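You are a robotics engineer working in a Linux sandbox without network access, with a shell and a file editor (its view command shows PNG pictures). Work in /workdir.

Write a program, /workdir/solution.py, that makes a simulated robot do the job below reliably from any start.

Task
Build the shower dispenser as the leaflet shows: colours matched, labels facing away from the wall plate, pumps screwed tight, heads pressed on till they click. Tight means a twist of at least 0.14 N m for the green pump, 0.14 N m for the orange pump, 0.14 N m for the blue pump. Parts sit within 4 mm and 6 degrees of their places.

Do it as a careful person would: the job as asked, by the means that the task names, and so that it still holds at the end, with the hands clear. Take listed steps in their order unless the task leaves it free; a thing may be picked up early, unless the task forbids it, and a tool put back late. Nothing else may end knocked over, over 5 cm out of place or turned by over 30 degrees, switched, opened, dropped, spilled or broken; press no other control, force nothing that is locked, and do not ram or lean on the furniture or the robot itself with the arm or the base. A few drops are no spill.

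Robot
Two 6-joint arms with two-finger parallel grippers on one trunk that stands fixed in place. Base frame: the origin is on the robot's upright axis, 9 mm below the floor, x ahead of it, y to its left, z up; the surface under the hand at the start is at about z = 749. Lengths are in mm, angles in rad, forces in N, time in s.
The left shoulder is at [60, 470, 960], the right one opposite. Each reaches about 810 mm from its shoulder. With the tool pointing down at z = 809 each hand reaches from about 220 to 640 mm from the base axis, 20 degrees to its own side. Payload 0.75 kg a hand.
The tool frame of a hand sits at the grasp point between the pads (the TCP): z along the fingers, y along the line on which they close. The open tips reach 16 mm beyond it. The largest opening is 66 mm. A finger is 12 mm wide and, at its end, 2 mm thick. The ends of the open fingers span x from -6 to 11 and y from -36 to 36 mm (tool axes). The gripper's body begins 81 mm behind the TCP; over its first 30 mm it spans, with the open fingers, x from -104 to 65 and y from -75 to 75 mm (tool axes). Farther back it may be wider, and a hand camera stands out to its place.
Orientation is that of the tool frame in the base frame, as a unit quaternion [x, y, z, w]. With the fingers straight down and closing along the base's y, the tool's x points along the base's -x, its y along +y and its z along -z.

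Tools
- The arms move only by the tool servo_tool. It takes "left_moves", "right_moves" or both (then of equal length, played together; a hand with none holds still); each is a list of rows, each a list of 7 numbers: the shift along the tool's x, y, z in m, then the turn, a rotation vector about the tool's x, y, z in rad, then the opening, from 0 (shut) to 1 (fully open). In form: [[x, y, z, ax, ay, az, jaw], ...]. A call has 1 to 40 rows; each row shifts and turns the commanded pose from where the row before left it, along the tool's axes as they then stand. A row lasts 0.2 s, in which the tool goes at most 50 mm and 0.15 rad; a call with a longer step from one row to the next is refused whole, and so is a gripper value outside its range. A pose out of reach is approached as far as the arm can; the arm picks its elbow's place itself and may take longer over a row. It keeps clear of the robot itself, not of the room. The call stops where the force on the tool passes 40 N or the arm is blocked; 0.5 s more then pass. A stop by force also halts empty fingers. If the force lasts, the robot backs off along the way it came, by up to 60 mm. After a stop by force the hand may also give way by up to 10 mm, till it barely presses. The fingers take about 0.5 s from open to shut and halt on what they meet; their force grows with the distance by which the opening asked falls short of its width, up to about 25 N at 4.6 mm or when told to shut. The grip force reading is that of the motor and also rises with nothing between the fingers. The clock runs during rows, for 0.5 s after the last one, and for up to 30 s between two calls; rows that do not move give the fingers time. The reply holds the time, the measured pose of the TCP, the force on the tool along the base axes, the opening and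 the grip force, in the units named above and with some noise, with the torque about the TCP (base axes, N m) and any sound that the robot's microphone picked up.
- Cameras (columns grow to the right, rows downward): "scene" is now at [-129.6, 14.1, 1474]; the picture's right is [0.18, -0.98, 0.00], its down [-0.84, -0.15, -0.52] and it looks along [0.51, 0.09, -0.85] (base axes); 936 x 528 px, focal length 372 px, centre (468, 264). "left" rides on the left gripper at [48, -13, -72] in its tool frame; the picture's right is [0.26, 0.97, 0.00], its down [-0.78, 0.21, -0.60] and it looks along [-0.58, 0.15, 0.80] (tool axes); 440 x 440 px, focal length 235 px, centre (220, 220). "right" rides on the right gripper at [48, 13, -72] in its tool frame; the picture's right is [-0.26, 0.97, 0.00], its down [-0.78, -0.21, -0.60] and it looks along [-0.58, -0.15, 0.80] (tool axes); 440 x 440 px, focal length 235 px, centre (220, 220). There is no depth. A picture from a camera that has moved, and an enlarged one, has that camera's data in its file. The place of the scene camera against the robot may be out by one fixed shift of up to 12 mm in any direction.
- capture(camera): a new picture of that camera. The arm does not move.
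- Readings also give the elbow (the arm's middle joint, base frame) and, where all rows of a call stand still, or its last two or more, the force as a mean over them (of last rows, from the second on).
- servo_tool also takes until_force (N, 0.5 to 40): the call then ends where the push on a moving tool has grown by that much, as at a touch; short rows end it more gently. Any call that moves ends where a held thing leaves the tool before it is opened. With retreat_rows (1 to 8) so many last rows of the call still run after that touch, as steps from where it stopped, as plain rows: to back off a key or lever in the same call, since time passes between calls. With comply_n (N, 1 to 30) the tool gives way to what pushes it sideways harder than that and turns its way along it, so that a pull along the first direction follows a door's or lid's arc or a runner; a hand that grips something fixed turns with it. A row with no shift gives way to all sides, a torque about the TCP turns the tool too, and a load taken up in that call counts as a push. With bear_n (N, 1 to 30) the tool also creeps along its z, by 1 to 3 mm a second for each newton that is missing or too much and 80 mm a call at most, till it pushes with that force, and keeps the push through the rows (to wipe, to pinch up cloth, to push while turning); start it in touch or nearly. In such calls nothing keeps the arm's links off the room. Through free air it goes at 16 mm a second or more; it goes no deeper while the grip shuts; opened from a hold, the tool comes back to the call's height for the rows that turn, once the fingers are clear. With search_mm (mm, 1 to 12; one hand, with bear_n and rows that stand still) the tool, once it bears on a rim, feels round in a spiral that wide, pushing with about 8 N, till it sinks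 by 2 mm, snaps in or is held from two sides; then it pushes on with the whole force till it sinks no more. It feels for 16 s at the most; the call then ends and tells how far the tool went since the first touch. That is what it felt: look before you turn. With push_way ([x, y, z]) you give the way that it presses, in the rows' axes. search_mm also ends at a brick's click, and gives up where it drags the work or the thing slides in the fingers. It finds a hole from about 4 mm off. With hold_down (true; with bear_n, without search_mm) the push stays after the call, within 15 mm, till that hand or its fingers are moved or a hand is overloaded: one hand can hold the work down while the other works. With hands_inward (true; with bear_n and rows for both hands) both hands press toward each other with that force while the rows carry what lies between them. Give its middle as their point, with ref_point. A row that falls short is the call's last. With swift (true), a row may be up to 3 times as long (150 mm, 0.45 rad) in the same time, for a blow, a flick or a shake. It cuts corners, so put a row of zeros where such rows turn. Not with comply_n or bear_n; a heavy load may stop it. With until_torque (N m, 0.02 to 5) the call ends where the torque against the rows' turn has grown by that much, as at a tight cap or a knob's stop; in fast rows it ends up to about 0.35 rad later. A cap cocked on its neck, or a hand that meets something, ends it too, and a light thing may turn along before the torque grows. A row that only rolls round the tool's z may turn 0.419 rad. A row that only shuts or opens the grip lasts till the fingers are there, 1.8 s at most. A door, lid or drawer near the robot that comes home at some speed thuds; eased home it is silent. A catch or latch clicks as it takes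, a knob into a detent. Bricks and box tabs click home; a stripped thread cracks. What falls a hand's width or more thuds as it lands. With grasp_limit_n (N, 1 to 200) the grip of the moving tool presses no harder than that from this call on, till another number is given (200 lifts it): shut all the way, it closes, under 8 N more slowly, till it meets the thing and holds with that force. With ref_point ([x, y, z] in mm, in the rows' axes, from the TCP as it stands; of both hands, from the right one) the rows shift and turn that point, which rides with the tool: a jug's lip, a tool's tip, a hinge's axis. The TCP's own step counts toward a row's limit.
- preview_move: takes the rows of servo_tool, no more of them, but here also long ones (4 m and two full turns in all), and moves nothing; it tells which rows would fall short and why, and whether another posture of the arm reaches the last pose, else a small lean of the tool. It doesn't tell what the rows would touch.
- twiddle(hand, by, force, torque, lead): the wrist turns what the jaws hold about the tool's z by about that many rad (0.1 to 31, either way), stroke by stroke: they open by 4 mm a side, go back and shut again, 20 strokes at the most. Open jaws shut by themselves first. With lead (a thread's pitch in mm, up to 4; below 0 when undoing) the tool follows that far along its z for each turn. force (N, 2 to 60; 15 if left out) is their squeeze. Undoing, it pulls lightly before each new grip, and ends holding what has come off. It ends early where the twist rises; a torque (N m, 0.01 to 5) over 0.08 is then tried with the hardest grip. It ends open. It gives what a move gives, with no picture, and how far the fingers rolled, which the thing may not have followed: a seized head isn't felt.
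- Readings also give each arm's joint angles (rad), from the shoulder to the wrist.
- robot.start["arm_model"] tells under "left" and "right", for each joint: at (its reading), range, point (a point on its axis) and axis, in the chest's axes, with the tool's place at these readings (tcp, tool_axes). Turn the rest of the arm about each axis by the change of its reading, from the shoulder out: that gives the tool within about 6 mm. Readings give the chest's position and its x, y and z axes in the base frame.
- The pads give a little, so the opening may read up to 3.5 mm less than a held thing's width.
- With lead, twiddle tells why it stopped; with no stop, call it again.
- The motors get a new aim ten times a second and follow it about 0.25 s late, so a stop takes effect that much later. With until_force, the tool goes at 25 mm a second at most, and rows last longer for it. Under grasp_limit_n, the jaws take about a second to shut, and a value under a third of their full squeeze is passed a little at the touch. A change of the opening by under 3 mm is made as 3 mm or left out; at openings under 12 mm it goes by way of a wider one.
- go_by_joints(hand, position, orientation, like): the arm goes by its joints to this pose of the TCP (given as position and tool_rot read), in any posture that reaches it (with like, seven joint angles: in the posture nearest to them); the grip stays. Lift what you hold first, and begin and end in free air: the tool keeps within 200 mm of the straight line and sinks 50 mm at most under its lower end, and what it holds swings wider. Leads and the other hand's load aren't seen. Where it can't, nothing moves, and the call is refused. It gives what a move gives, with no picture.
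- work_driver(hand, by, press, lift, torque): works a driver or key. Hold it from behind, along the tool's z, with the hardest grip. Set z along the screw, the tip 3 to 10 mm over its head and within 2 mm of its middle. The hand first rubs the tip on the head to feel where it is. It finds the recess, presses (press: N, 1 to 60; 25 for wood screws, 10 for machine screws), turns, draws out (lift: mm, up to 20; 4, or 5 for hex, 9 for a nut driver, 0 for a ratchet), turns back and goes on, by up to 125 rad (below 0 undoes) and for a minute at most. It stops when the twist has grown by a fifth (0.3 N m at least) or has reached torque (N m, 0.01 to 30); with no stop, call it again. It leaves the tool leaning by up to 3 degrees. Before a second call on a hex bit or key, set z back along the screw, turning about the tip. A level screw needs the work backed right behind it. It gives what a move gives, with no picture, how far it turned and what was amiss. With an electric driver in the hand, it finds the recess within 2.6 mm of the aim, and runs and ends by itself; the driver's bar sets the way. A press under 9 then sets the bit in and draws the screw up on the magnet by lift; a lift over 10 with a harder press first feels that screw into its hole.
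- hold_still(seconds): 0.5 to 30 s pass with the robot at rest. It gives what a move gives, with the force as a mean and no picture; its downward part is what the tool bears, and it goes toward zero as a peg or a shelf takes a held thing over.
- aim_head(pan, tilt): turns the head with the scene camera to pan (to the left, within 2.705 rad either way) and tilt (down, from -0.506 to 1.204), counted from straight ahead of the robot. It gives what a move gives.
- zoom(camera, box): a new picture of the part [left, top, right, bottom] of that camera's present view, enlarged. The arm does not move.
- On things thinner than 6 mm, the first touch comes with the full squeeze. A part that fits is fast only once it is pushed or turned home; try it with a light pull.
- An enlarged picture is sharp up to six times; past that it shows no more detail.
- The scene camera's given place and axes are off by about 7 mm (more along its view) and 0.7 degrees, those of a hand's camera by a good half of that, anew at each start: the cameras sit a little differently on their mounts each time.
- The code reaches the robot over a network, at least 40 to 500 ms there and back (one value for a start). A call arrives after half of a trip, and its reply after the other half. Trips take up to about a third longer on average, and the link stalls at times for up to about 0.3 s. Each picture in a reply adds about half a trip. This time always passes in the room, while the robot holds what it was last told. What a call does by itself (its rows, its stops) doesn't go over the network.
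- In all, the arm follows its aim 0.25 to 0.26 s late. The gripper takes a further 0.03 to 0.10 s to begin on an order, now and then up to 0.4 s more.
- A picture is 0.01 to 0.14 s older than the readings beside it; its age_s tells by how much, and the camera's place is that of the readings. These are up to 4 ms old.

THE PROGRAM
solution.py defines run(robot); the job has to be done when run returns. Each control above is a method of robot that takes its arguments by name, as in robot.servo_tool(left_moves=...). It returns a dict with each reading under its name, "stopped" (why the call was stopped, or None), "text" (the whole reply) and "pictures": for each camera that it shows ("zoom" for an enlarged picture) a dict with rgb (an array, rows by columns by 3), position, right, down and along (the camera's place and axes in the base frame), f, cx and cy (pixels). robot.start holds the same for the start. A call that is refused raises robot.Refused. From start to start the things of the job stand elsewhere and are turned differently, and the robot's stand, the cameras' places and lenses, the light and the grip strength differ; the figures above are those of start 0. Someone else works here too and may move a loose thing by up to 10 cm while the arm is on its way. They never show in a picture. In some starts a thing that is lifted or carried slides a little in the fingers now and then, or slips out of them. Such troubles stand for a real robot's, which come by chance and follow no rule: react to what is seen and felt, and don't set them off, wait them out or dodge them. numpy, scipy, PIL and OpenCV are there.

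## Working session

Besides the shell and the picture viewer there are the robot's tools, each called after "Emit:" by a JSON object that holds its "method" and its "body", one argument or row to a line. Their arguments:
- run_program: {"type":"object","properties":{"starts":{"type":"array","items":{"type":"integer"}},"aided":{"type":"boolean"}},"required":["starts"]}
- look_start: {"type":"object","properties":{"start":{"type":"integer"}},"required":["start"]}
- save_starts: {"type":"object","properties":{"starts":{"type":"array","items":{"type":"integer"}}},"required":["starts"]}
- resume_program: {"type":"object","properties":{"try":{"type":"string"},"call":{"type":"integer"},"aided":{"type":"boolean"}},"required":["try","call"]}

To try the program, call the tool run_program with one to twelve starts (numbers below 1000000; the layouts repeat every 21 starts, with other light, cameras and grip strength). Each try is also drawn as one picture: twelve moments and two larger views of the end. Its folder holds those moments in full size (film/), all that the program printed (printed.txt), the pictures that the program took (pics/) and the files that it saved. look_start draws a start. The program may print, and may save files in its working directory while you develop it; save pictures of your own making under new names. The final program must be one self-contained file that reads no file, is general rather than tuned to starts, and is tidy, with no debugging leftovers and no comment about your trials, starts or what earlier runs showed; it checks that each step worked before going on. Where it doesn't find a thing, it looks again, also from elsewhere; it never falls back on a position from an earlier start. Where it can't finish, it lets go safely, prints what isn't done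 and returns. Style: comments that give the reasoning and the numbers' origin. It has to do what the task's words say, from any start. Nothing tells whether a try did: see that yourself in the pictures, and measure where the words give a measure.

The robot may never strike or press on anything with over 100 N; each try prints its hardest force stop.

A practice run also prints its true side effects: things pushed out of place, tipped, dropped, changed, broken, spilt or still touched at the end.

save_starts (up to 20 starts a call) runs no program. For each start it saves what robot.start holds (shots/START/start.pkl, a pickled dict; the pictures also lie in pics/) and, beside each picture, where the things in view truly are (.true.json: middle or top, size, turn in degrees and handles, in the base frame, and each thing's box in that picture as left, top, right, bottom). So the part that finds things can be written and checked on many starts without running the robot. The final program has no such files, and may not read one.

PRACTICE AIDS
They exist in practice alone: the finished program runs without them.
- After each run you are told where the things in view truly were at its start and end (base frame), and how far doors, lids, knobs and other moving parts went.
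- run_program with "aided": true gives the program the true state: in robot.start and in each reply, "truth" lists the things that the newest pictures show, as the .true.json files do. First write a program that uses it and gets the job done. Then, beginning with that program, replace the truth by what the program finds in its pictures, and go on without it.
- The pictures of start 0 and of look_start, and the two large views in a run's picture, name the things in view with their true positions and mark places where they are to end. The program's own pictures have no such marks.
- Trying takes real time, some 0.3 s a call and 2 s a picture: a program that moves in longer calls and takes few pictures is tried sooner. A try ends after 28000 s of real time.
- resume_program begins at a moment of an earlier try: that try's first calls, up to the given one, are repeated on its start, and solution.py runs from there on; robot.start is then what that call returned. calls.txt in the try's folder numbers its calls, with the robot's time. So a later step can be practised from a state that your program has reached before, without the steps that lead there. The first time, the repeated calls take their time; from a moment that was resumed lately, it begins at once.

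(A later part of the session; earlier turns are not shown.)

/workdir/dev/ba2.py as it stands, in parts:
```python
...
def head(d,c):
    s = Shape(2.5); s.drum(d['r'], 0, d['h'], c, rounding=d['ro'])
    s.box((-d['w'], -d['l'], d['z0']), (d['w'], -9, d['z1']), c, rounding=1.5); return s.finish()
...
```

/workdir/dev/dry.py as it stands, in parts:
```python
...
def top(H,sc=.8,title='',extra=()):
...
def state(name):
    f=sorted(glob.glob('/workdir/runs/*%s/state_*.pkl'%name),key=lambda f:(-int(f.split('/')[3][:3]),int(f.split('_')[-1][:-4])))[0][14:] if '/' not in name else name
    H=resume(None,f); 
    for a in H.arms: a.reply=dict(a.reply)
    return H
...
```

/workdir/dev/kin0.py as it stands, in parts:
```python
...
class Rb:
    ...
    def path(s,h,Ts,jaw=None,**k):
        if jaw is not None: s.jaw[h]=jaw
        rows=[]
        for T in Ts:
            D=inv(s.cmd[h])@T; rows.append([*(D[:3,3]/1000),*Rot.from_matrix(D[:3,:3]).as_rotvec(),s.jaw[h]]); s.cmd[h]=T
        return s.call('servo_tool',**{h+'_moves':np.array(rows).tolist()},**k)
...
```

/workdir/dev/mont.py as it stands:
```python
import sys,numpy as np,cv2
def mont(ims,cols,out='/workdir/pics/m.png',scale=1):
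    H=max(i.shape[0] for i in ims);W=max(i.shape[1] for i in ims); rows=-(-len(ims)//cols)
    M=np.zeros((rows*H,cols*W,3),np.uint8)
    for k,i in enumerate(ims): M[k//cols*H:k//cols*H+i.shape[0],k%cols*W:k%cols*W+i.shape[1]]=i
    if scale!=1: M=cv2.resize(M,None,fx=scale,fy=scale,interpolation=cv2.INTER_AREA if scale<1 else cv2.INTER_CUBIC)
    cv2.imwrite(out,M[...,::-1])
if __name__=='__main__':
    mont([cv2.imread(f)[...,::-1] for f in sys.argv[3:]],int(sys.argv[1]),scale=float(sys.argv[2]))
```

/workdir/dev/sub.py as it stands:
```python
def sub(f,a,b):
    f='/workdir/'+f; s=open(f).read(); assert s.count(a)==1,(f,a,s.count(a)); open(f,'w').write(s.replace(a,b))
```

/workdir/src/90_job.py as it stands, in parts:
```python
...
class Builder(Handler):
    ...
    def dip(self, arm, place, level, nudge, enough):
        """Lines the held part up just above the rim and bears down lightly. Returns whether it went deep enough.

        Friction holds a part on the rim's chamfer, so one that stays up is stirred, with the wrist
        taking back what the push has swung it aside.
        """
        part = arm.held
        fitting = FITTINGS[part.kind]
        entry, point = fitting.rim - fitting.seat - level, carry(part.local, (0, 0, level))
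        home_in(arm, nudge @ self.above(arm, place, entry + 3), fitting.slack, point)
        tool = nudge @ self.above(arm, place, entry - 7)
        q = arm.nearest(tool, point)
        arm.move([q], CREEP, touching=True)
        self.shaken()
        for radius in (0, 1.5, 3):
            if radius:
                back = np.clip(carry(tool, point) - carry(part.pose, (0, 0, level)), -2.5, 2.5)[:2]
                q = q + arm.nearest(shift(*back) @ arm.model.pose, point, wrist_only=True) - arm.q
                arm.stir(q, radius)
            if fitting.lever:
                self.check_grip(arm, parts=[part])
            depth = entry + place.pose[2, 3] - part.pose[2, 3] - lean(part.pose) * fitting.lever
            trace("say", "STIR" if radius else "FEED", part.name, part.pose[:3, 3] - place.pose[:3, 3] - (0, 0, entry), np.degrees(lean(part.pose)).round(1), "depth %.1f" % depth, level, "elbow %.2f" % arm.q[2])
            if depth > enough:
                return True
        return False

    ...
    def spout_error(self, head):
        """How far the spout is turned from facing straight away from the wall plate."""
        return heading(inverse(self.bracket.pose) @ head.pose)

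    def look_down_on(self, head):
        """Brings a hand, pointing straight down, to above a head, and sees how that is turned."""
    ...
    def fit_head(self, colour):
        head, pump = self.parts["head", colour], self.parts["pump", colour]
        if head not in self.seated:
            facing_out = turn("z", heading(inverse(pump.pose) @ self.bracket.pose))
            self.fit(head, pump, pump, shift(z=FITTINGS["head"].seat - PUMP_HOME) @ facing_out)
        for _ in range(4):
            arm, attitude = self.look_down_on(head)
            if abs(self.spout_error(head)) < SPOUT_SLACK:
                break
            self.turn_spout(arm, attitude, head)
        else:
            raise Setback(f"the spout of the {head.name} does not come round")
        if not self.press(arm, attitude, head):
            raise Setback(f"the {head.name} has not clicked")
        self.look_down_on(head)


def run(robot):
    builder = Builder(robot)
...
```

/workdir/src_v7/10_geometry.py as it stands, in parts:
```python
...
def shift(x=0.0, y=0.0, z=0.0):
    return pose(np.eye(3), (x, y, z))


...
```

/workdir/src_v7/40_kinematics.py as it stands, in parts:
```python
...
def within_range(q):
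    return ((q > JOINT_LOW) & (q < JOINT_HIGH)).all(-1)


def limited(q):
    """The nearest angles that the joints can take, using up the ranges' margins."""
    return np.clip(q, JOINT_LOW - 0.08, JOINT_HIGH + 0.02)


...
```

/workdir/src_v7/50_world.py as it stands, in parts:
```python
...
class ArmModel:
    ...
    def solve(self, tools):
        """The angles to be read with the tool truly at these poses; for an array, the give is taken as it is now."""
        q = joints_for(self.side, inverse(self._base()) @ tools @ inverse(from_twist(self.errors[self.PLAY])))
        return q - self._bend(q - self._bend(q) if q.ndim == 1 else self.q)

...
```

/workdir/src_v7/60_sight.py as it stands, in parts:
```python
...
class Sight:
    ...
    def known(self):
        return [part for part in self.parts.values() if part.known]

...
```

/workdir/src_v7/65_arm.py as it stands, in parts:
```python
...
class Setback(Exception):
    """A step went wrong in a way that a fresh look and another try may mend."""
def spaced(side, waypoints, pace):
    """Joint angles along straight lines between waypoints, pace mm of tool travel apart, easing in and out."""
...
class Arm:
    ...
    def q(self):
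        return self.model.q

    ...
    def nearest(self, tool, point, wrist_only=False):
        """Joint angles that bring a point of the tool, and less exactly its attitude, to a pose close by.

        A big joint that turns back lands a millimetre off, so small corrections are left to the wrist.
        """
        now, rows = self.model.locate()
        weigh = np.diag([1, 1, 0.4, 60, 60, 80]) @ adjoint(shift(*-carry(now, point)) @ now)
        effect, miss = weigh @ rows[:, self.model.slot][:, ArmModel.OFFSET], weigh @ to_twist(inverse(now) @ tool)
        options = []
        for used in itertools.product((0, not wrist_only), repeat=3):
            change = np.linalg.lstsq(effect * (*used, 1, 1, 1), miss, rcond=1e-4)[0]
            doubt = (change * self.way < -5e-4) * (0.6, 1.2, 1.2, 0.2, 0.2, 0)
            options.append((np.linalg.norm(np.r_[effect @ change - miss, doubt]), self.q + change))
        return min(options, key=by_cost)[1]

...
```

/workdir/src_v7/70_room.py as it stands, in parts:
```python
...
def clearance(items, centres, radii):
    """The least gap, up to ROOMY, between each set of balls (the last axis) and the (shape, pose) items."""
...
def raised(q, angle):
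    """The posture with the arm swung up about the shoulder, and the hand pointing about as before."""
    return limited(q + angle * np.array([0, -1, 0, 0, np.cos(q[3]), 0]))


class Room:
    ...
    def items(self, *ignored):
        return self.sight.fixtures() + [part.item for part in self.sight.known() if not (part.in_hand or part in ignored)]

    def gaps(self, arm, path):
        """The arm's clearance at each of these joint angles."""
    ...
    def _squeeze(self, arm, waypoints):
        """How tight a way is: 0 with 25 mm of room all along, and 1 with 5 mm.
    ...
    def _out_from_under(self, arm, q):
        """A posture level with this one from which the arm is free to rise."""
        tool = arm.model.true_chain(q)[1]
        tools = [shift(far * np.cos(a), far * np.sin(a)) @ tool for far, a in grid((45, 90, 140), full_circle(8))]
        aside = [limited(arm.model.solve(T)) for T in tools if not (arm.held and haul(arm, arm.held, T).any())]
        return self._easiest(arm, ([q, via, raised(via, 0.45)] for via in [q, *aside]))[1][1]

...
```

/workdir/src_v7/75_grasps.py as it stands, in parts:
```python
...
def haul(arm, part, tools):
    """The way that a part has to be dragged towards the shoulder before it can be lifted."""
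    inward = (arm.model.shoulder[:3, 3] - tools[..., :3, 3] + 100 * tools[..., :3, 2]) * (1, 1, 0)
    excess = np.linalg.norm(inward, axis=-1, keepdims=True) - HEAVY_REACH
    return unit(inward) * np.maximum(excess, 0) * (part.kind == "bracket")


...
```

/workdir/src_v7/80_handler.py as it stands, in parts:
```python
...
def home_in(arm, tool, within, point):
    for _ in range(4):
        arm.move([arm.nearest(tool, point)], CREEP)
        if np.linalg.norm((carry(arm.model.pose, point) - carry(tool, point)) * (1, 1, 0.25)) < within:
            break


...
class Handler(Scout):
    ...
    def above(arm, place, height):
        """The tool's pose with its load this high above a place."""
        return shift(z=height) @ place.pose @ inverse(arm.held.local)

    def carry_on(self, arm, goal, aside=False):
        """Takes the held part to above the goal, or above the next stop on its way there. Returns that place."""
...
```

```bash
cd /workdir; sed -n '24,110p' runs/055_start52/trace.txt | cut -c1-170
```

```text
 33    89   look l gbo:0.72 oco:0.72 bco:0.69
 33    89 STAGE find the parts cpu 23
 33    89 STAGE get at the parts cpu 23
 33    89   SITE 7.656593236730815 [ 300. -160.] -90.00000000000001
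 33    89   ASIDE plate
 33    89  plan plate right w 54 at [ 331.2 -253.4  752.2] tilt 0 q [0.7 0.4 2.1 0.  0.5 0.5] cost 0.6
 34    99     mv l   [ 300.  640. 1060.] miss [-0.3 -1.2  0.2] [ 6 -3  2 -5  1  7] F [9 6 4] op 66.1
 35   102     mv r   [ 327. -254.  824.] miss [-1.4 -4.6 -3.8] [-8  4 12  1 -7 -1] F [-1 -1  4] op 66.1
 36   102   look r bpu:0.72 ghe:0.84 pl:0.82
 36   102  plan plate right w 54 at [ 331.1 -253.5  752.7] tilt 0 q [0.7 0.4 2.1 0.  0.5 0.5] cost 0.3
 37   105     mv r   [ 331. -250.  787.] miss [2.8 1.5 1. ] [ -2   4 -14   1  11 -10] F [0 0 5] op 66.1
 38   106     mv r   [ 330. -250.  778.] miss [ 0.9  0.3 -0.4] [  2   0   3  -8 -10   9] F [4 2 4] op 66.1
 39   106   look r pl:0.85
 40   108     mv r   [ 329. -251.  763.] miss [-0.2 -0.   0.4] [ 0 -1  1  0  0  4] F [2 2 5] op 66.1
 41   110     mv r T [ 328. -251.  754.] miss [-1.3 -0.6 -0.2] [ 0  1 -1  2  7 -1] F [-7 -5  5] op 66.1
 42   111  gripped plate 53.2 of 54 force 32.9
 43   113     mv r   [ 327. -253.  788.] miss [-1.4 -2.1 -1.3] [-3  2  3  2  3 -4] F [  0  -1 -10] op 53.2
 44   113   look r pl:1.07 bpu:0.75 in hand [ 1.  -0.   0.2  0.2  0.4 -0.1]
 44   113  bring plate relay [ 510.  -220.   734.6] 30
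 45   116     mv r   [ 509. -217.  800.] miss [-0.6  0.1  0.3] [ 0 -2  2  1  0 -6] F [-15  -7   1] op 53.2
 46   116   look r pl:1.05 bpu:0.75 in hand [ 0.9 -0.1  0.6  0.2  0.6 -0.1]
 47   118     mv r   [ 510. -217.  773.] miss [0.4 0.8 1.4] [ 1 -2 -2  1  1  3] F [4 2 3] op 53.2
 48   120     mv r   [ 509. -218.  763.] miss [-0.1 -0.7 -1. ] [ 0  2 -1 -5  1  3] F [-4 -2  3] op 53.2
 49   121     mv r T [ 509. -217.  754.] miss [-0.8  0.3  0.8] [ 0 -2  0  3  4  2] F [-6 -3  6] op 53.2
 51   125     mv r   [ 511. -215.  829.] miss [1.7 1.1 1.1] [ -2   4 -11   7   5   0] F [ 3  0 -7] op 66.1
 52   125   look r bpu:0.67 pl:0.84
 52   125  plan bracket left w 3 at [492.2 -12.6 790.2] tilt 40 q [ 0.7  1.   1.   0.8  0.8 -1.3] cost 4.5
 53   131     mv r   [ 299. -640. 1060.] miss [-1.   1.4 -0.4] [  2 -11  12   0 -10  -3] F [ 9 -5  3] op 66.1
 54   136     mv l   [491.  13. 865.] miss [-2.  -3.   2.7] [ 5 -1 -6  1  7 -1] F [-15  12   3] op 66.1
 55   136   look l bbo:0.09 bbo:0.09 pl:0.67 bpu:0.50 br:0.81 LOST ['bbo']
 55   136  plan bracket left w 3 at [491.3 -13.1 790.7] tilt 40 q [ 0.7  1.   1.   0.8  0.8 -1.3] cost 4.1
 56   139     mv l   [496.   8. 833.] miss [ 2.9  3.5 -0.8] [-8  0  3  6  1 -5] F [-14  11   4] op 16.1
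 57   141     mv l   [494.   3. 827.] miss [0.2 0.  0.2] [ 2 -3  3 -8 -7  5] F [-14  12   4] op 16.1
 58   141   look l br:0.82
 59   143     mv l   [494.  -7. 800.] miss [-1.1 -0.1 -0.4] [ 0  0  3  7  1 -1] F [-13  12   5] op 16.1
 60   144     mv l T [496.  -9. 793.] miss [ 0.2  0.1 -0.4] [ 0 -1  4  2 -6 -6] F [-15  12   5] op 16.1
 61   145  gripped bracket 3.1 of 3 force 33.6
 62   149     mv l T [472.  13. 794.] miss [-0.7 -0.3 -1.7] [ 2  2  1  0 -3 -7] F [ 18 -14 -10] op 3.1
 63   151     mv l   [469.  15. 819.] miss [-3.   1.6 -9.5] [ 2 13  2 -6  2  6] F [  5  -4 -14] op 3.1
 64   151   look l bbo:0.13 bbo:0.15 LOST ['bbo'] in hand [-0.2  0.6 -0.2 -0.3 -0.1  0.1]
 64   151  bring bracket relay [ 310.  -110.   735.2] 90
 64   151   TIGHT route 1.27
 64   151 SETBACK the left arm has no clear way ['place_bracket', 'bring', 'carry_on', 'travel', 'route']
 64   151 STAGE setback cpu 33
 65   155  bring bracket relay [ 310.  -110.   735.2] 90
 65   155   TIGHT route 1.28
 66   159     mv l   [473.  13. 841.] miss [ 0.9 -0.3 -0.1] [ 0  3 -6 -4  2  5] F [ 10  -8 -13] op 3.1
 67   163     mv l T [475.  12. 802.] miss [ 1.8 -0.7  6.1] [ -1 -10   2   6  -2  -2] F [ 3 -2  1] op 3.1
 69   167     mv l   [474.  38. 881.] miss [ 3.3 -0.8  9.3] [ -2 -14   1  10  -9 -13] F [ 15 -11  -6] op 16.1
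 70   173     mv l   [ 300.  641. 1060.] miss [0.  0.  0.2] [ 0 -1  0  0 -1 -2] F [9 7 4] op 16.1
 76   173   look s gbo:0.86 obo:0.85 bbo:0.70 br:0.77 pl:0.82 gpu:0.86 opu:0.84 bpu:0.75 gco:0.87 oco:0.86 bco:0.88 ghe:0.84 ohe:0.84
 82   173   look s gbo:0.86 obo:0.86 bbo:0.71 br:0.77 pl:0.82 gpu:0.85 opu:0.84 bpu:0.80 gco:0.87 oco:0.87 bco:0.88 ghe:0.82 ohe:0.84
 82   173   SEARCH bracket [526.2  26.2 746.9]
 84   198     mv r   [510. -18. 871.] miss [0.2 2.4 3.4] [  0   3 -16  10  12  -9] F [-6 -6  2] op 66.1
 85   198   look r gbo:0.74 obo:0.66 bbo:0.38 bbo:0.44 br:0.77 oco:0.83 bco:0.76
 85   198   SITE 3.1049826691252553 [ 300. -140.] 90.0
 85   198  plan bracket left w 3 at [471.2   9.1 790.8] tilt 40 q [ 0.7  0.9  1.2  0.9  0.7 -1.4] cost 3.2
 87   215     mv r   [ 296. -642. 1061.] miss [-3.7 -0.6  1.4] [ -7 -15  10  -3  -5   0] F [10 -6  4] op 66.1
 88   221     mv l   [470.  35. 864.] miss [-2.3 -2.8 -0.1] [ 5  2 -2  5  1 -4] F [-13   8   3] op 65.5
 89   221   look l +br:0.78 bbo:0.07 bbo:0.07 pl:0.71 bpu:0.67 br:0.82 LOST ['bbo']
 89   221  plan bracket left w 3 at [470.7   9.2 790.9] tilt 40 q [ 0.7  0.9  1.3  0.9  0.7 -1.5] cost 2.6
 90   224     mv l   [474.  29. 837.] miss [1.2 2.1 1.7] [ -3  -6   2 -10   1  12] F [-13  10   4] op 16.4
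 91   225     mv l   [474.  26. 826.] miss [ 0.7  1.4 -1. ] [-3  1  4  6 -2 -3] F [-11  10   5] op 16.4
 92   227     mv l   [474.  25. 826.] miss [-0.1  0.4 -1. ] [ 0  2 -3 -6  3  0] F [-12  10   2] op 16.4
 93   227   look l br:0.82
 94   228     mv l   [473.  15. 801.] miss [-1.  -0.3  1. ] [ 1 -4  6  7 -2 -3] F [-12  10   5] op 16.4
 95   230     mv l T [475.  13. 791.] miss [ 0.1 -0.1 -1.2] [ 2  1  1 -4 -7  1] F [-12  11   6] op 16.4
 96   231  gripped bracket 3.1 of 3 force 32.8
 97   233     mv l T [473.  14. 792.] miss [-0.1 -0.7 -1.8] [ 1  5 -4 -1 -1 -7] F [ 17 -13 -10] op 3.1
 98   234     mv l   [472.  16. 818.] miss [-1.   1.9 -9.7] [-1 14  3  2 -6 -4] F [ 16 -13 -14] op 3.1
 99   234   look l bbo:0.10 bbo:0.14 br:0.49!24 br:0.26!13 LOST ['bbo', 'br'] in hand [-1.3  0.6  1.  -0.3 -0.1  0.6]
100   237     mv l   [470.  33. 863.] miss [-0.3 -1.5  0.7] [  4   2 -10 -15   5  24] F [ 17 -13 -12] op 3.1
100   237 SETBACK the bracket has slipped ['place_bracket', 'bring', 'pick', 'grip', 'check_grip']
100   237 STAGE setback cpu 53
101   238  bring bracket relay [ 310.  -110.   735.3] 90
102   247     mv l   [ 281. -103.  831.] miss [-4.1  5.8 -4.2] [  1 -10  31  11  -6 -20] F [-8 14  0] op 3.1
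103   247   look l br:0.40!17 br:0.39!12 pl:0.70 in hand [-1.4  0.6  1.  -0.3 -0.1  0.6]
104   249     mv l   [ 288. -109.  813.] miss [ 3.7 -2.3  5.2] [-4 -3 -9  5  0 -7] F [-6 10  2] op 3.1
105   251     mv l   [ 287. -110.  801.] miss [ 1.7 -1.8  0.3] [  1   4 -10 -13  -3  12] F [-8 15  2] op 3.1
106   252     mv l   [ 286. -110.  801.] miss [ 0.3 -0.7  0.6] [ -1   1  -1  15  -1 -14] F [0 1 0] op 3.1
107   254     mv l T [ 285. -108.  791.] miss [-0.3  0.2  1.8] [-1 -3 -1 -1  8  1] F [1 0 2] op 3.1
109   258     mv l   [284. -84. 867.] miss [-0.4 -1.2  5.3] [  3 -10   2  -2  -5  -2] F [  7 -13  -8] op 16.1
110   258   look l pl:0.74 ghe:0.78 br:0.83
111   264     mv l   [ 301.  639. 1062.] miss [ 1.2 -2.6  2.3] [11 -3 -5 -2  6  5] F [8 5 2] op 16.1
117   264   look s gbo:0.87 obo:0.86 bbo:0.78 br:0.79 pl:0.82 gpu:0.86 opu:0.84 bpu:0.81 gco:0.87 oco:0.87 bco:0.88 ghe:0.82 ohe:0.84
117   264   SITE 2.0665531412867506 [ 300. -160.] 90.0
117   264  plan bracket right w 3 at [ 279.3 -108.3  789.3] tilt 0 q [ 1.   0.5  1.8  0.   0.8 -0.5] cost 0.4
```

```bash
cd /workdir/dev; cat > /tmp/m52.py <<'E'
import sys,resource,time
sys.path.insert(0,'/workdir/dev')
from dry import *
H=state('055_start52/state_064.pkl')
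arm=H.arms[0]
_route=H.room.route
def route(arm,goal):
    R=H.room
    print('goal',goal.round(2),'now',arm.q.round(2))
    ways = [[arm.q, raised(arm.q, up), raised(goal, down), goal] for up, down in sorted(itertools.product((0, 0.12, 0.27, 0.45, 0.7), repeat=2), key=sum)]
    sq=[R._squeeze(arm,w) for w in ways]; print(np.round(sq,2).tolist())
    w=ways[int(np.argmin(sq))]; path=[w[0],*spaced(arm.side,w,20)]
    print(R.gaps(arm,path))
    balls = np.array([arm.balls(q) for q in path])
    for nm,it in zip(['deck','leaf']+[p.name for p in H.sight.known() if not p.in_hand],R.items()):
        g=clearance([it],balls[...,:3],balls[...,3])
        if g.min()<29: print(nm,g)
    cv2.imwrite('/workdir/pics/m.png',top(H,extra=[balls[-1,:,:3]])[...,::-1])
    return _route(arm,goal)
H.room.route=route
try: H.carry_on(arm,H.site)
except Setback as e: print(e)
E
timeout 400 python3 /tmp/m52.py
```

```text
goal [ 1.1  0.7  1.4  0.7  0.5 -1. ] now [ 0.7  0.8  1.3  0.8  0.7 -1.4]
[2.86, 2.84, 2.58, 2.18, 3.02, 1.99, 1.69, 1.3, 2.61, 1.3, 1.29, 1.81, 1.29, 2.55, 1.31, 1.29, 1.3, 1.5, 1.29, 1.29, 1.27, 1.29, 1.28, 1.3, 1.29]
[ 9.5  8.3  6.1  2.9  0.5 -1.5 14.3 12.4 26.7 30.  30.  30.  30.  30.  30.  30.  30.  30.  30.  30.  30.  30.  30.  30.  30.  30.  30.  30.  30.  30.  30.  30.  30.  30.  30.  30.  30.  30.  30.
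 30.  30.  30.  29.6 27.3 25.  22.2 20.1 18.9]
green bottle [10.3 10.8 13.9 24.2 30.  30.  30.  30.  30.  30.  30.  30.  30.  30.  30.  30.  30.  30.  30.  30.  30.  30.  30.  30.  30.  30.  30.  30.  30.  30.  30.  30.  30.  30.  30.  30.  30.  30.  30.
 30.  30.  30.  30.  30.  30.  30.  30.  30. ]
orange bottle [17.8 22.7 27.  30.  30.  30.  30.  30.  30.  30.  30.  30.  30.  30.  30.  30.  30.  30.  30.  30.  30.  30.  30.  30.  30.  30.  30.  30.  30.  30.  30.  30.  30.  30.  30.  30.  30.  30.  30.
 30.  30.  30.  29.6 27.3 25.  22.2 20.1 18.9]
blue bottle [ 9.5  8.3  6.1  2.9  0.5 -1.5 14.3 12.4 26.7 30.  30.  30.  30.  30.  30.  30.  30.  30.  30.  30.  30.  30.  30.  30.  30.  30.  30.  30.  30.  30.  30.  30.  30.  30.  30.  30.  30.  30.  30.
 30.  30.  30.  30.  30.  30.  30.  30.  30. ]
the left arm has no clear way
```

View /workdir/pics/m.png

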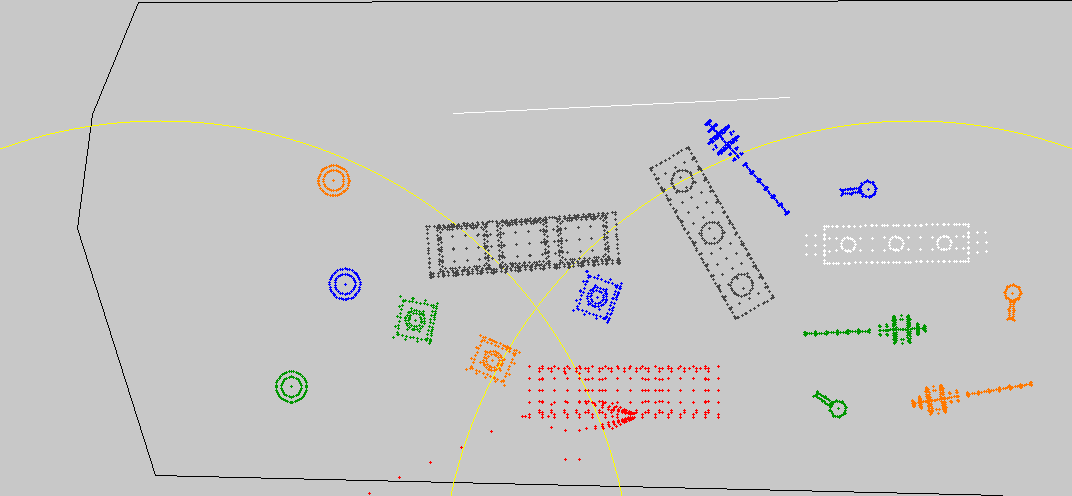

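```bash
cd /workdir; python3 - <<'E'
import sys; sys.path.insert(0,'dev')
from sub import sub
sub('src/70_room.py','''        """A posture level with this one from which the arm is free to rise."""''','''        """A posture straight above this one, or level with it, from which the arm is free to swing up."""''')
sub('src/70_room.py','''        aside = [limited(arm.model.solve(T)) for T in tools if not (arm.held and haul(arm, arm.held, T).any())]
''','''        tools = [shift(z=110) @ tool] + [T for T in tools if not (arm.held and haul(arm, arm.held, T).any())]
        aside = [limited(arm.model.solve(T)) for T in tools]
''')
sub('src/65_arm.py','''        A big joint that turns back lands a millimetre off, so small corrections are left to the wrist.
''','''        A big joint that turns back lands a millimetre off, so small corrections are left to the wrist.
        The change is bounded, since the linear reckoning fails with the elbow stretched.
''')
sub('src/65_arm.py','''            doubt = (change * self.way''','''            change = limited(self.q + change / max(abs(change).max() / 0.2, 1)) - self.q
            doubt = (change * self.way''')
sub('src/90_job.py','''        home_in(arm, nudge @ self.above(arm, place, entry + 3), fitting.slack, point)
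''','''        poised = nudge @ self.above(arm, place, entry + 3)
        if not within_range(arm.model.solve(poised)):
            raise Setback(f"the {part.name} has turned too far in the fingers")
        home_in(arm, poised, fitting.slack, point)
''')
E
grep -n "nearest(" src/*.py; cd dev;  timeout 400 python3 /tmp/m52.py | tail -1; cat ../src/00_head.py
```

```text
src/65_arm.py:136:    def nearest(self, tool, point, wrist_only=False):
src/80_handler.py:20:        arm.move([arm.nearest(tool, point)], CREEP)
src/90_job.py:212:        q = arm.nearest(tool, point)
src/90_job.py:218:                q = q + arm.nearest(shift(*back) @ arm.model.pose, point, wrist_only=True) - arm.q
src/90_job.py:404:                end = arm.nearest(shift(z=-PITCH * stroke / (2 * np.pi)) @ arm.model.pose, (0, 0, 10))
src/90_job.py:461:            arm.move([arm.nearest(shift(z=-1) @ tool, TIPS)], CREEP, touching=True)
src/90_job.py:466:            q = np.r_[arm.model.solve(level)[:3], arm.nearest(level, TIPS, wrist_only=True)[3:]]
 30.  30.  30.  30.  30.  30.  30.  30.  30. ]
"""Builds the shower dispenser in the leaflet's order: bottles, neck plate, collars, pumps, heads.

The parts are located by fitting the outlines of simple solid models to the pictures. One Kalman
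filter holds the poses of all parts together with the errors of the arms and cameras, so every
picture also calibrates the robot. A regrasp planner picks the arm and the grasp for each part, and
every step is checked by sight before the next one begins.

Lengths are in mm, angles in rad, forces in N. A pose is a 4 x 4 matrix; a twist is a small change
of pose, as three shifts followed by a rotation vector.
"""
import collections
import contextlib
import functools
import itertools
import operator
import re

import cv2
import numpy as np
from scipy.spatial.transform import Rotation
```

```bash
cd /workdir; python3 - <<'E'
import sys; sys.path.insert(0,'dev')
from sub import sub
sub('src/90_job.py','''            raise Setback(f"the {head.name} has not clicked")
        self.look_down_on(head)
''','''            raise Setback(f"the {head.name} has not clicked")
        self.look_down_on(head)
        if abs(self.spout_error(head)) > np.radians(6):  # turning it back now would loosen the pump
            print(f"Not done: the {head.name} has clicked on with its spout askew.")
''')
E
python3 dev/build.py
```

```text
2793 lines
```

Emit:
{"method": "run_program", "body": {
  "starts": [51,56,58,59,60,61,63,64,65,66]
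}}

```text
start 51: the program ran to its end; ended at 1470 s after 740 calls; force stops 0; side effects: none; picture: runs/056_start51/film.png
truly, at the start (base frame, mm): dispenser bracket middle [551.0, 82.0, 768.0], turned 180.0 degrees; shampoo bottle middle [608.0, 496.0, 806.0], turned 97.0 degrees; green collar middle [434.0, 155.0, 738.0], turned -160.0 degrees; conditioner bottle middle [380.0, 426.0, 806.0], turned 124.0 degrees; orange collar middle [652.0, 247.0, 738.0], turned -30.0 degrees; body wash bottle middle [565.0, 283.0, 806.0], turned -1.0 degrees; blue collar middle [603.0, 348.0, 738.0], turned 4.0 degrees; neck plate middle [333.0, 225.0, 741.0], turned 95.0 degrees; green pump middle [500.0, -466.0, 745.0], turned 29.0 degrees; green pump head middle [487.0, -111.0, 742.0], turned -25.0 degrees; orange pump middle [326.0, -68.0, 745.0], turned -156.0 degrees; orange pump head middle [357.0, -410.0, 742.0], turned -38.0 degrees; blue pump middle [350.0, -293.0, 745.0], turned 177.0 degrees; blue pump head middle [470.0, -316.0, 742.0], turned -16.0 degrees
truly, at the end (base frame, mm): dispenser bracket middle [344.0, 131.0, 768.0], turned 83.0 degrees; shampoo bottle middle [338.0, 57.0, 810.0], turned 83.0 degrees; green collar middle [339.0, 57.0, 861.0], turned -32.0 degrees; conditioner bottle middle [347.0, 131.0, 810.0], turned 83.0 degrees; orange collar middle [348.0, 130.0, 861.0], turned -138.0 degrees; body wash bottle middle [356.0, 206.0, 810.0], turned 83.0 degrees; blue collar middle [357.0, 205.0, 861.0], turned 166.0 degrees; neck plate middle [348.0, 131.0, 848.0], turned 83.0 degrees; green pump middle [338.0, 57.0, 830.0], turned -66.0 degrees; green pump head middle [349.0, 55.0, 906.0], turned 84.0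 degrees; orange pump middle [347.0, 131.0, 830.0], turned -177.0 degrees; orange pump head middle [358.0, 129.0, 907.0], turned 84.0 degrees; blue pump middle [356.0, 206.0, 830.0], turned 57.0 degrees; blue pump head middle [367.0, 204.0, 906.0], turned 83.0 degrees
The dispenser is built.

start 56: the program ran to its end; ended at 1400 s after 821 calls; force stops 0; side effects: none; picture: runs/056_start56/film.png
truly, at the start (base frame, mm): dispenser bracket middle [549.0, -133.0, 778.0], turned -80.0 degrees; shampoo bottle middle [712.0, 101.0, 816.0], turned -23.0 degrees; green collar middle [534.0, 96.0, 748.0], turned -74.0 degrees; conditioner bottle middle [599.0, 262.0, 816.0], turned -12.0 degrees; orange collar middle [421.0, 27.0, 748.0], turned -21.0 degrees; body wash bottle middle [632.0, -78.0, 816.0], turned -135.0 degrees; blue collar middle [306.0, 160.0, 748.0], turned -61.0 degrees; neck plate middle [396.0, -140.0, 751.0], turned -78.0 degrees; green pump middle [672.0, -182.0, 755.0], turned -83.0 degrees; green pump head middle [588.0, -318.0, 752.0], turned -153.0 degrees; orange pump middle [382.0, -196.0, 776.0], turned -144.0 degrees; orange pump head middle [479.0, -391.0, 752.0], turned 14.0 degrees; blue pump middle [479.0, -189.0, 766.0], turned 15.0 degrees; blue pump head middle [436.0, -293.0, 752.0], turned 49.0 degrees
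truly, at the end (base frame, mm): dispenser bracket middle [396.0, -163.0, 778.0], turned 105.0 degrees; shampoo bottle middle [416.0, -236.0, 820.0], turned 104.0 degrees; green collar middle [417.0, -235.0, 871.0], turned 104.0 degrees; conditioner bottle middle [398.0, -162.0, 820.0], turned 103.0 degrees; orange collar middle [398.0, -162.0, 871.0], turned -112.0 degrees; body wash bottle middle [379.0, -90.0, 820.0], turned 103.0 degrees; blue collar middle [378.0, -90.0, 871.0], turned 42.0 degrees; neck plate middle [398.0, -163.0, 858.0], turned 105.0 degrees; green pump middle [416.0, -236.0, 840.0], turned -37.0 degrees; green pump head middle [427.0, -232.0, 916.0], turned 106.0 degrees; orange pump middle [398.0, -162.0, 840.0], turned 149.0 degrees; orange pump head middle [409.0, -160.0, 916.0], turned 105.0 degrees; blue pump middle [379.0, -90.0, 840.0], turned 171.0 degrees; blue pump head middle [390.0, -87.0, 916.0], turned 105.0 degrees
Trying to stand the bracket within reach: no grasp takes the bracket to its place
Trying to stand the bracket within reach: the blue head has moved
The dispenser is built.

start 58: the program ran to its end; ended at 1795 s after 876 calls; force stops 0; side effects: none; picture: runs/056_start58/film.png
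truly, at the start (base frame, mm): dispenser bracket middle [576.0, -27.0, 766.0], turned -91.0 degrees; shampoo bottle middle [625.0, 304.0, 804.0], turned 147.0 degrees; green collar middle [312.0, 368.0, 736.0], turned -86.0 degrees; conditioner bottle middle [432.0, 460.0, 804.0], turned 134.0 degrees; orange collar middle [555.0, 367.0, 736.0], turned 93.0 degrees; body wash bottle middle [315.0, 505.0, 804.0], turned 156.0 degrees; blue collar middle [312.0, 286.0, 736.0], turned -70.0 degrees; neck plate middle [457.0, 182.0, 739.0], turned -28.0 degrees; green pump middle [675.0, -310.0, 743.0], turned 44.0 degrees; green pump head middle [599.0, -397.0, 740.0], turned -104.0 degrees; orange pump middle [360.0, -90.0, 743.0], turned 129.0 degrees; orange pump head middle [491.0, -91.0, 740.0], turned 0.0 degrees; blue pump middle [681.0, -378.0, 743.0], turned -53.0 degrees; blue pump head middle [412.0, -72.0, 740.0], turned 179.0 degrees
truly, at the end (base frame, mm): dispenser bracket middle [477.0, -312.0, 766.0], turned -89.0 degrees; shampoo bottle middle [473.0, -238.0, 808.0], turned -89.0 degrees; green collar middle [473.0, -237.0, 859.0], turned -16.0 degrees; conditioner bottle middle [475.0, -312.0, 808.0], turned -90.0 degrees; orange collar middle [475.0, -311.0, 859.0], turned -55.0 degrees; body wash bottle middle [476.0, -386.0, 808.0], turned -90.0 degrees; blue collar middle [476.0, -386.0, 859.0], turned -94.0 degrees; neck plate middle [475.0, -312.0, 846.0], turned 91.0 degrees; green pump middle [473.0, -238.0, 828.0], turned 142.0 degrees; green pump head middle [461.0, -238.0, 904.0], turned -87.0 degrees; orange pump middle [475.0, -312.0, 828.0], turned -174.0 degrees; orange pump head middle [463.0, -312.0, 904.0], turned -88.0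 degrees; blue pump middle [476.0, -386.0, 828.0], turned -162.0 degrees; blue pump head middle [465.0, -387.0, 904.0], turned -88.0 degrees
The dispenser is built.

start 59: the program ran to its end; ended at 1774 s after 848 calls; force stops 0; side effects: none; picture: runs/056_start59/film.png
truly, at the start (base frame, mm): dispenser bracket middle [486.0, -96.0, 770.0], turned -103.0 degrees; shampoo bottle middle [513.0, 324.0, 808.0], turned 175.0 degrees; green collar middle [382.0, 284.0, 740.0], turned 150.0 degrees; conditioner bottle middle [620.0, 340.0, 808.0], turned 162.0 degrees; orange collar middle [391.0, 196.0, 740.0], turned -19.0 degrees; body wash bottle middle [688.0, 168.0, 808.0], turned 159.0 degrees; blue collar middle [507.0, 213.0, 740.0], turned 87.0 degrees; neck plate middle [400.0, -10.0, 743.0], turned 92.0 degrees; green pump middle [261.0, -298.0, 747.0], turned 174.0 degrees; green pump head middle [532.0, -208.0, 744.0], turned 86.0 degrees; orange pump middle [581.0, -24.0, 747.0], turned 59.0 degrees; orange pump head middle [271.0, -470.0, 744.0], turned 44.0 degrees; blue pump middle [267.0, -156.0, 747.0], turned 172.0 degrees; blue pump head middle [583.0, -238.0, 744.0], turned -3.0 degrees; dispenser leaflet middle [785.0, -165.0, 868.0], turned -103.0 degrees
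truly, at the end (base frame, mm): dispenser bracket middle [394.0, -201.0, 770.0], turned 74.0 degrees; shampoo bottle middle [376.0, -273.0, 812.0], turned 75.0 degrees; green collar middle [375.0, -273.0, 863.0], turned -8.0 degrees; conditioner bottle middle [396.0, -201.0, 812.0], turned 74.0 degrees; orange collar middle [395.0, -200.0, 863.0], turned 161.0 degrees; body wash bottle middle [416.0, -128.0, 812.0], turned 74.0 degrees; blue collar middle [416.0, -129.0, 863.0], turned 114.0 degrees; neck plate middle [395.0, -201.0, 850.0], turned -105.0 degrees; green pump middle [376.0, -273.0, 832.0], turned -74.0 degrees; green pump head middle [387.0, -276.0, 908.0], turned 74.0 degrees; orange pump middle [396.0, -201.0, 832.0], turned -168.0 degrees; orange pump head middle [407.0, -204.0, 908.0], turned 74.0 degrees; blue pump middle [416.0, -128.0, 832.0], turned 154.0 degrees; blue pump head middle [427.0, -131.0, 908.0], turned 74.0 degrees
Trying to put the orange pump in: the right arm was stopped: stopped in row 7 (right hand): the held thing left the tool; the commanded pose is now the measured one
The dispenser is built.

start 60: the program ran to its end; ended at 294 s after 124 calls; force stops 0; side effects: none; picture: runs/056_start60/film.png
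truly, at the start (base frame, mm): dispenser bracket middle [423.0, -58.0, 776.0], turned -107.0 degrees; shampoo bottle middle [329.0, 83.0, 813.0], turned -73.0 degrees; green collar middle [595.0, -18.0, 745.0], turned -96.0 degrees; conditioner bottle middle [628.0, 296.0, 813.0], turned 107.0 degrees; orange collar middle [591.0, 62.0, 745.0], turned 20.0 degrees; body wash bottle middle [433.0, 145.0, 813.0], turned 163.0 degrees; blue collar middle [526.0, 143.0, 745.0], turned -122.0 degrees; neck plate middle [307.0, -107.0, 749.0], turned -96.0 degrees; green pump middle [458.0, -574.0, 752.0], turned 141.0 degrees; green pump head middle [354.0, -275.0, 750.0], turned 78.0 degrees; orange pump middle [475.0, -119.0, 753.0], turned -131.0 degrees; orange pump head middle [287.0, -273.0, 750.0], turned 95.0 degrees; blue pump middle [499.0, -200.0, 753.0], turned 17.0 degrees; blue pump head middle [481.0, -387.0, 750.0], turned -112.0 degrees; dispenser leaflet middle [745.0, -177.0, 873.0], turned -104.0 degrees
truly, at the end (base frame, mm): dispenser bracket middle [423.0, -58.0, 776.0], turned -107.0 degrees; shampoo bottle middle [329.0, 83.0, 813.0], turned -73.0 degrees; green collar middle [595.0, -18.0, 745.0], turned -96.0 degrees; conditioner bottle middle [628.0, 296.0, 813.0], turned 107.0 degrees; orange collar middle [591.0, 62.0, 745.0], turned 20.0 degrees; body wash bottle middle [433.0, 145.0, 813.0], turned 163.0 degrees; blue collar middle [526.0, 143.0, 745.0], turned -122.0 degrees; neck plate middle [307.0, -107.0, 749.0], turned -96.0 degrees; green pump middle [458.0, -574.0, 752.0], turned 141.0 degrees; green pump head middle [354.0, -275.0, 750.0], turned 78.0 degrees; orange pump middle [475.0, -119.0, 753.0], turned -131.0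 degrees; orange pump head middle [287.0, -273.0, 750.0], turned 95.0 degrees; blue pump middle [499.0, -200.0, 753.0], turned 17.0 degrees; blue pump head middle [481.0, -387.0, 750.0], turned -112.0 degrees
Trying to stand the bracket within reach: no grasp takes the orange pump to its place
Trying to stand the bracket within reach: no grasp takes the orange pump to its place
Trying to stand the bracket within reach: no grasp takes the orange pump to its place
Trying to stand the bracket within reach: no grasp takes the orange pump to its place
Trying to stand the bracket within reach: no grasp takes the orange pump to its place
Trying to stand the bracket within reach: no grasp takes the orange pump to its place
Trying to stand the bracket within reach: no grasp takes the orange pump to its place
Trying to stand the bracket within reach: no grasp takes the orange pump to its place
Trying to stand the bracket within reach: no grasp takes the orange pump to its place
Not done: stand the bracket within reach, put the green bottle in, put the orange bottle in, put the blue bottle in, put the neck plate on, put the green collar on, put the orange collar on, put the blue collar on, put the green pump in, put the orange pump in, put the blue pump in, screw the green pump tight, screw the orange pump tight, screw the blue pump tight, press the green head on, press the orange head on, press the blue head on

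start 61: the program ran to its end; ended at 1755 s after 1025 calls; force stops 0; side effects: none; picture: runs/056_start61/film.png
truly, at the start (base frame, mm): dispenser bracket middle [432.0, -99.0, 780.0], turned 69.0 degrees; shampoo bottle middle [647.0, -60.0, 818.0], turned -80.0 degrees; green collar middle [617.0, 122.0, 750.0], turned 127.0 degrees; conditioner bottle middle [525.0, 181.0, 818.0], turned 13.0 degrees; orange collar middle [516.0, 101.0, 750.0], turned 140.0 degrees; body wash bottle middle [610.0, -183.0, 818.0], turned 162.0 degrees; blue collar middle [461.0, 446.0, 750.0], turned -161.0 degrees; neck plate middle [336.0, 113.0, 753.0], turned 75.0 degrees; green pump middle [278.0, -92.0, 757.0], turned 74.0 degrees; green pump head middle [607.0, -290.0, 754.0], turned -41.0 degrees; orange pump middle [280.0, -200.0, 758.0], turned -121.0 degrees; orange pump head middle [261.0, -370.0, 754.0], turned 17.0 degrees; blue pump middle [379.0, -308.0, 758.0], turned -127.0 degrees; blue pump head middle [507.0, -344.0, 754.0], turned -44.0 degrees
truly, at the end (base frame, mm): dispenser bracket middle [360.0, 120.0, 780.0], turned 74.0 degrees; shampoo bottle middle [340.0, 48.0, 822.0], turned 73.0 degrees; green collar middle [340.0, 48.0, 873.0], turned 76.0 degrees; conditioner bottle middle [361.0, 120.0, 822.0], turned 72.0 degrees; orange collar middle [361.0, 120.0, 873.0], turned -161.0 degrees; body wash bottle middle [382.0, 192.0, 822.0], turned 73.0 degrees; blue collar middle [382.0, 192.0, 873.0], turned -68.0 degrees; neck plate middle [361.0, 119.0, 860.0], turned -106.0 degrees; green pump middle [340.0, 48.0, 842.0], turned -58.0 degrees; green pump head middle [351.0, 45.0, 918.0], turned 75.0 degrees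; orange pump middle [361.0, 120.0, 842.0], turned 37.0 degrees; orange pump head middle [372.0, 116.0, 918.0], turned 73.0 degrees; blue pump middle [382.0, 192.0, 842.0], turned 113.0 degrees; blue pump head middle [393.0, 189.0, 918.0], turned 74.0 degrees
Trying to put the blue bottle in: the label of the blue bottle faces the wall plate
Trying to put the orange pump in: the orange pump does not go in
The dispenser is built.

start 63: the program ran to its end; ended at 2348 s after 1528 calls; force stops 0; side effects: none; picture: runs/056_start63/film.png
truly, at the start (base frame, mm): dispenser bracket middle [515.0, -7.0, 771.0], turned -80.0 degrees; shampoo bottle middle [685.0, 141.0, 809.0], turned 9.0 degrees; green collar middle [552.0, 234.0, 741.0], turned -119.0 degrees; conditioner bottle middle [571.0, 320.0, 809.0], turned 148.0 degrees; orange collar middle [597.0, 469.0, 741.0], turned 156.0 degrees; body wash bottle middle [668.0, 48.0, 809.0], turned -71.0 degrees; blue collar middle [669.0, 235.0, 741.0], turned -38.0 degrees; neck plate middle [371.0, 111.0, 744.0], turned -93.0 degrees; green pump middle [314.0, -308.0, 748.0], turned -169.0 degrees; green pump head middle [418.0, -371.0, 745.0], turned -121.0 degrees; orange pump middle [412.0, -75.0, 748.0], turned -7.0 degrees; orange pump head middle [374.0, -294.0, 745.0], turned 128.0 degrees; blue pump middle [526.0, -221.0, 748.0], turned 177.0 degrees; blue pump head middle [354.0, -144.0, 745.0], turned 150.0 degrees
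truly, at the end (base frame, mm): dispenser bracket middle [367.0, 137.0, 771.0], turned -91.0 degrees; shampoo bottle middle [366.0, 212.0, 813.0], turned -91.0 degrees; green collar middle [366.0, 213.0, 864.0], turned 125.0 degrees; conditioner bottle middle [365.0, 137.0, 813.0], turned -91.0 degrees; orange collar middle [365.0, 137.0, 864.0], turned -12.0 degrees; body wash bottle middle [364.0, 62.0, 813.0], turned -92.0 degrees; blue collar middle [364.0, 62.0, 864.0], turned -95.0 degrees; neck plate middle [365.0, 138.0, 851.0], turned -90.0 degrees; green pump middle [366.0, 212.0, 833.0], turned 76.0 degrees; green pump head middle [355.0, 212.0, 909.0], turned -92.0 degrees; orange pump middle [365.0, 137.0, 833.0], turned -169.0 degrees; orange pump head middle [358.0, -384.0, 745.0], turned 87.0 degrees; blue pump middle [364.0, 62.0, 833.0], turned -87.0 degrees; blue pump head middle [354.0, -144.0, 745.0], turned 150.0 degrees
Trying to press the orange head on: the orange head gets no nearer to its place
Trying to press the orange head on: the orange head gets no nearer to its place
Trying to press the orange head on: the orange head is not where it was
Trying to press the orange head on: the orange head gets no nearer to its place
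Trying to press the orange head on: the orange head gets no nearer to its place
Trying to press the orange head on: the orange head gets no nearer to its place
Trying to press the orange head on: the orange head gets no nearer to its place
Trying to press the orange head on: the orange head gets no nearer to its place
Trying to press the orange head on: the orange head gets no nearer to its place
Not done: press the orange head on, press the blue head on

start 64: the program ran to its end; ended at 1392 s after 819 calls; force stops 0; side effects: none; picture: runs/056_start64/film.png
truly, at the start (base frame, mm): dispenser bracket middle [586.0, -101.0, 783.0], turned 116.0 degrees; shampoo bottle middle [566.0, 360.0, 820.0], turned -20.0 degrees; green collar middle [632.0, 240.0, 752.0], turned -168.0 degrees; conditioner bottle middle [548.0, 80.0, 820.0], turned 163.0 degrees; orange collar middle [399.0, 301.0, 752.0], turned -175.0 degrees; body wash bottle middle [451.0, 124.0, 820.0], turned -92.0 degrees; blue collar middle [309.0, 330.0, 752.0], turned 23.0 degrees; neck plate middle [304.0, 81.0, 756.0], turned -86.0 degrees; green pump middle [375.0, -308.0, 759.0], turned 152.0 degrees; green pump head middle [465.0, -212.0, 757.0], turned -39.0 degrees; orange pump middle [365.0, -185.0, 760.0], turned -89.0 degrees; orange pump head middle [455.0, -275.0, 757.0], turned 73.0 degrees; blue pump middle [330.0, -366.0, 759.0], turned 133.0 degrees; blue pump head middle [406.0, -26.0, 757.0], turned 151.0 degrees
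truly, at the end (base frame, mm): dispenser bracket middle [319.0, 95.0, 783.0], turned 85.0 degrees; shampoo bottle middle [314.0, 20.0, 824.0], turned 86.0 degrees; green collar middle [314.0, 21.0, 875.0], turned 154.0 degrees; conditioner bottle middle [320.0, 96.0, 824.0], turned 85.0 degrees; orange collar middle [320.0, 96.0, 875.0], turned -126.0 degrees; body wash bottle middle [326.0, 169.0, 824.0], turned 85.0 degrees; blue collar middle [326.0, 170.0, 875.0], turned 53.0 degrees; neck plate middle [320.0, 96.0, 863.0], turned 86.0 degrees; green pump middle [314.0, 20.0, 845.0], turned -36.0 degrees; green pump head middle [325.0, 19.0, 920.0], turned 86.0 degrees; orange pump middle [320.0, 96.0, 845.0], turned 81.0 degrees; orange pump head middle [331.0, 95.0, 920.0], turned 86.0 degrees; blue pump middle [326.0, 169.0, 845.0], turned -123.0 degrees; blue pump head middle [337.0, 169.0, 920.0], turned 87.0 degrees
Trying to press the green head on: the green head has moved
The dispenser is built.

start 65: the program ran to its end; ended at 2098 s after 976 calls; force stops 0; side effects: none; picture: runs/056_start65/film.png
truly, at the start (base frame, mm): dispenser bracket middle [583.0, 32.0, 782.0], turned -101.0 degrees; shampoo bottle middle [419.0, 307.0, 819.0], turned -10.0 degrees; green collar middle [247.0, 452.0, 751.0], turned 160.0 degrees; conditioner bottle middle [541.0, 396.0, 819.0], turned 35.0 degrees; orange collar middle [322.0, 119.0, 751.0], turned 164.0 degrees; body wash bottle middle [585.0, 225.0, 819.0], turned 30.0 degrees; blue collar middle [481.0, 104.0, 751.0], turned -23.0 degrees; neck plate middle [449.0, -84.0, 755.0], turned -108.0 degrees; green pump middle [395.0, -123.0, 766.0], turned 79.0 degrees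; green pump head middle [424.0, 230.0, 756.0], turned 155.0 degrees; orange pump middle [398.0, -247.0, 759.0], turned 16.0 degrees; orange pump head middle [604.0, -178.0, 756.0], turned -12.0 degrees; blue pump middle [592.0, -312.0, 759.0], turned 97.0 degrees; blue pump head middle [402.0, -356.0, 756.0], turned 12.0 degrees
truly, at the end (base frame, mm): dispenser bracket middle [319.0, 119.0, 782.0], turned 89.0 degrees; shampoo bottle middle [320.0, 44.0, 823.0], turned 89.0 degrees; green collar middle [320.0, 44.0, 874.0], turned -110.0 degrees; conditioner bottle middle [321.0, 118.0, 823.0], turned 90.0 degrees; orange collar middle [321.0, 119.0, 874.0], turned 18.0 degrees; body wash bottle middle [321.0, 194.0, 823.0], turned 89.0 degrees; blue collar middle [321.0, 194.0, 874.0], turned 18.0 degrees; neck plate middle [321.0, 119.0, 862.0], turned 90.0 degrees; green pump middle [320.0, 44.0, 844.0], turned -87.0 degrees; green pump head middle [331.0, 44.0, 919.0], turned 90.0 degrees; orange pump middle [321.0, 118.0, 844.0], turned 36.0 degrees; orange pump head middle [332.0, 118.0, 919.0], turned 91.0 degrees; blue pump middle [321.0, 194.0, 844.0], turned 15.0 degrees; blue pump head middle [333.0, 194.0, 919.0], turned 90.0 degrees
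Trying to put the orange bottle in: the label of the orange bottle faces the wall plate
Trying to put the orange pump in: the orange pump has turned too far in the fingers
The dispenser is built.

start 66: the program ran to its end; ended at 469 s after 262 calls; force stops 0; side effects: none; picture: runs/056_start66/film.png
truly, at the start (base frame, mm): dispenser bracket middle [530.0, 6.0, 779.0], turned -82.0 degrees; shampoo bottle middle [416.0, 208.0, 816.0], turned -64.0 degrees; green collar middle [334.0, 53.0, 748.0], turned 170.0 degrees; conditioner bottle middle [441.0, 394.0, 816.0], turned 151.0 degrees; orange collar middle [325.0, 213.0, 748.0], turned -116.0 degrees; body wash bottle middle [676.0, 76.0, 816.0], turned 51.0 degrees; blue collar middle [603.0, 295.0, 748.0], turned 140.0 degrees; neck plate middle [412.0, -86.0, 752.0], turned -104.0 degrees; green pump middle [576.0, -538.0, 755.0], turned 178.0 degrees; green pump head middle [489.0, -277.0, 753.0], turned -145.0 degrees; orange pump middle [356.0, -177.0, 756.0], turned 77.0 degrees; orange pump head middle [741.0, -145.0, 753.0], turned 90.0 degrees; blue pump middle [404.0, -188.0, 764.0], turned -151.0 degrees; blue pump head middle [513.0, -390.0, 753.0], turned -169.0 degrees
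truly, at the end (base frame, mm): dispenser bracket middle [439.0, 267.0, 779.0], turned -30.0 degrees; shampoo bottle middle [373.0, 302.0, 820.0], turned -30.0 degrees; green collar middle [334.0, 53.0, 748.0], turned 170.0 degrees; conditioner bottle middle [437.0, 266.0, 820.0], turned -29.0 degrees; orange collar middle [325.0, 213.0, 748.0], turned -116.0 degrees; body wash bottle middle [503.0, 228.0, 820.0], turned -29.0 degrees; blue collar middle [603.0, 295.0, 748.0], turned 140.0 degrees; neck plate middle [412.0, -86.0, 752.0], turned -104.0 degrees; green pump middle [576.0, -538.0, 755.0], turned 178.0 degrees; green pump head middle [489.0, -277.0, 753.0], turned -145.0 degrees; orange pump middle [356.0, -177.0, 756.0], turned 77.0 degrees; orange pump head middle [741.0, -145.0, 753.0], turned 90.0 degrees; blue pump middle [404.0, -188.0, 764.0], turned -151.0 degrees; blue pump head middle [513.0, -390.0, 753.0], turned -169.0 degrees
Trying to put the neck plate on: no grasp takes the blue pump to its place
Trying to put the neck plate on: no grasp takes the blue pump to its place
Trying to put the neck plate on: no grasp takes the blue pump to its place
Trying to put the neck plate on: no grasp takes the blue pump to its place
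Trying to put the neck plate on: no grasp takes the blue pump to its place
Trying to put the neck plate on: no grasp takes the blue pump to its place
Trying to put the neck plate on: no grasp takes the blue pump to its place
Trying to put the neck plate on: no grasp takes the blue pump to its place
Trying to put the neck plate on: no grasp takes the blue pump to its place
Not done: put the neck plate on, put the green collar on, put the orange collar on, put the blue collar on, put the green pump in, put the orange pump in, put the blue pump in, screw the green pump tight, screw the orange pump tight, screw the blue pump tight, press the green head on, press the orange head on, press the blue head on
```

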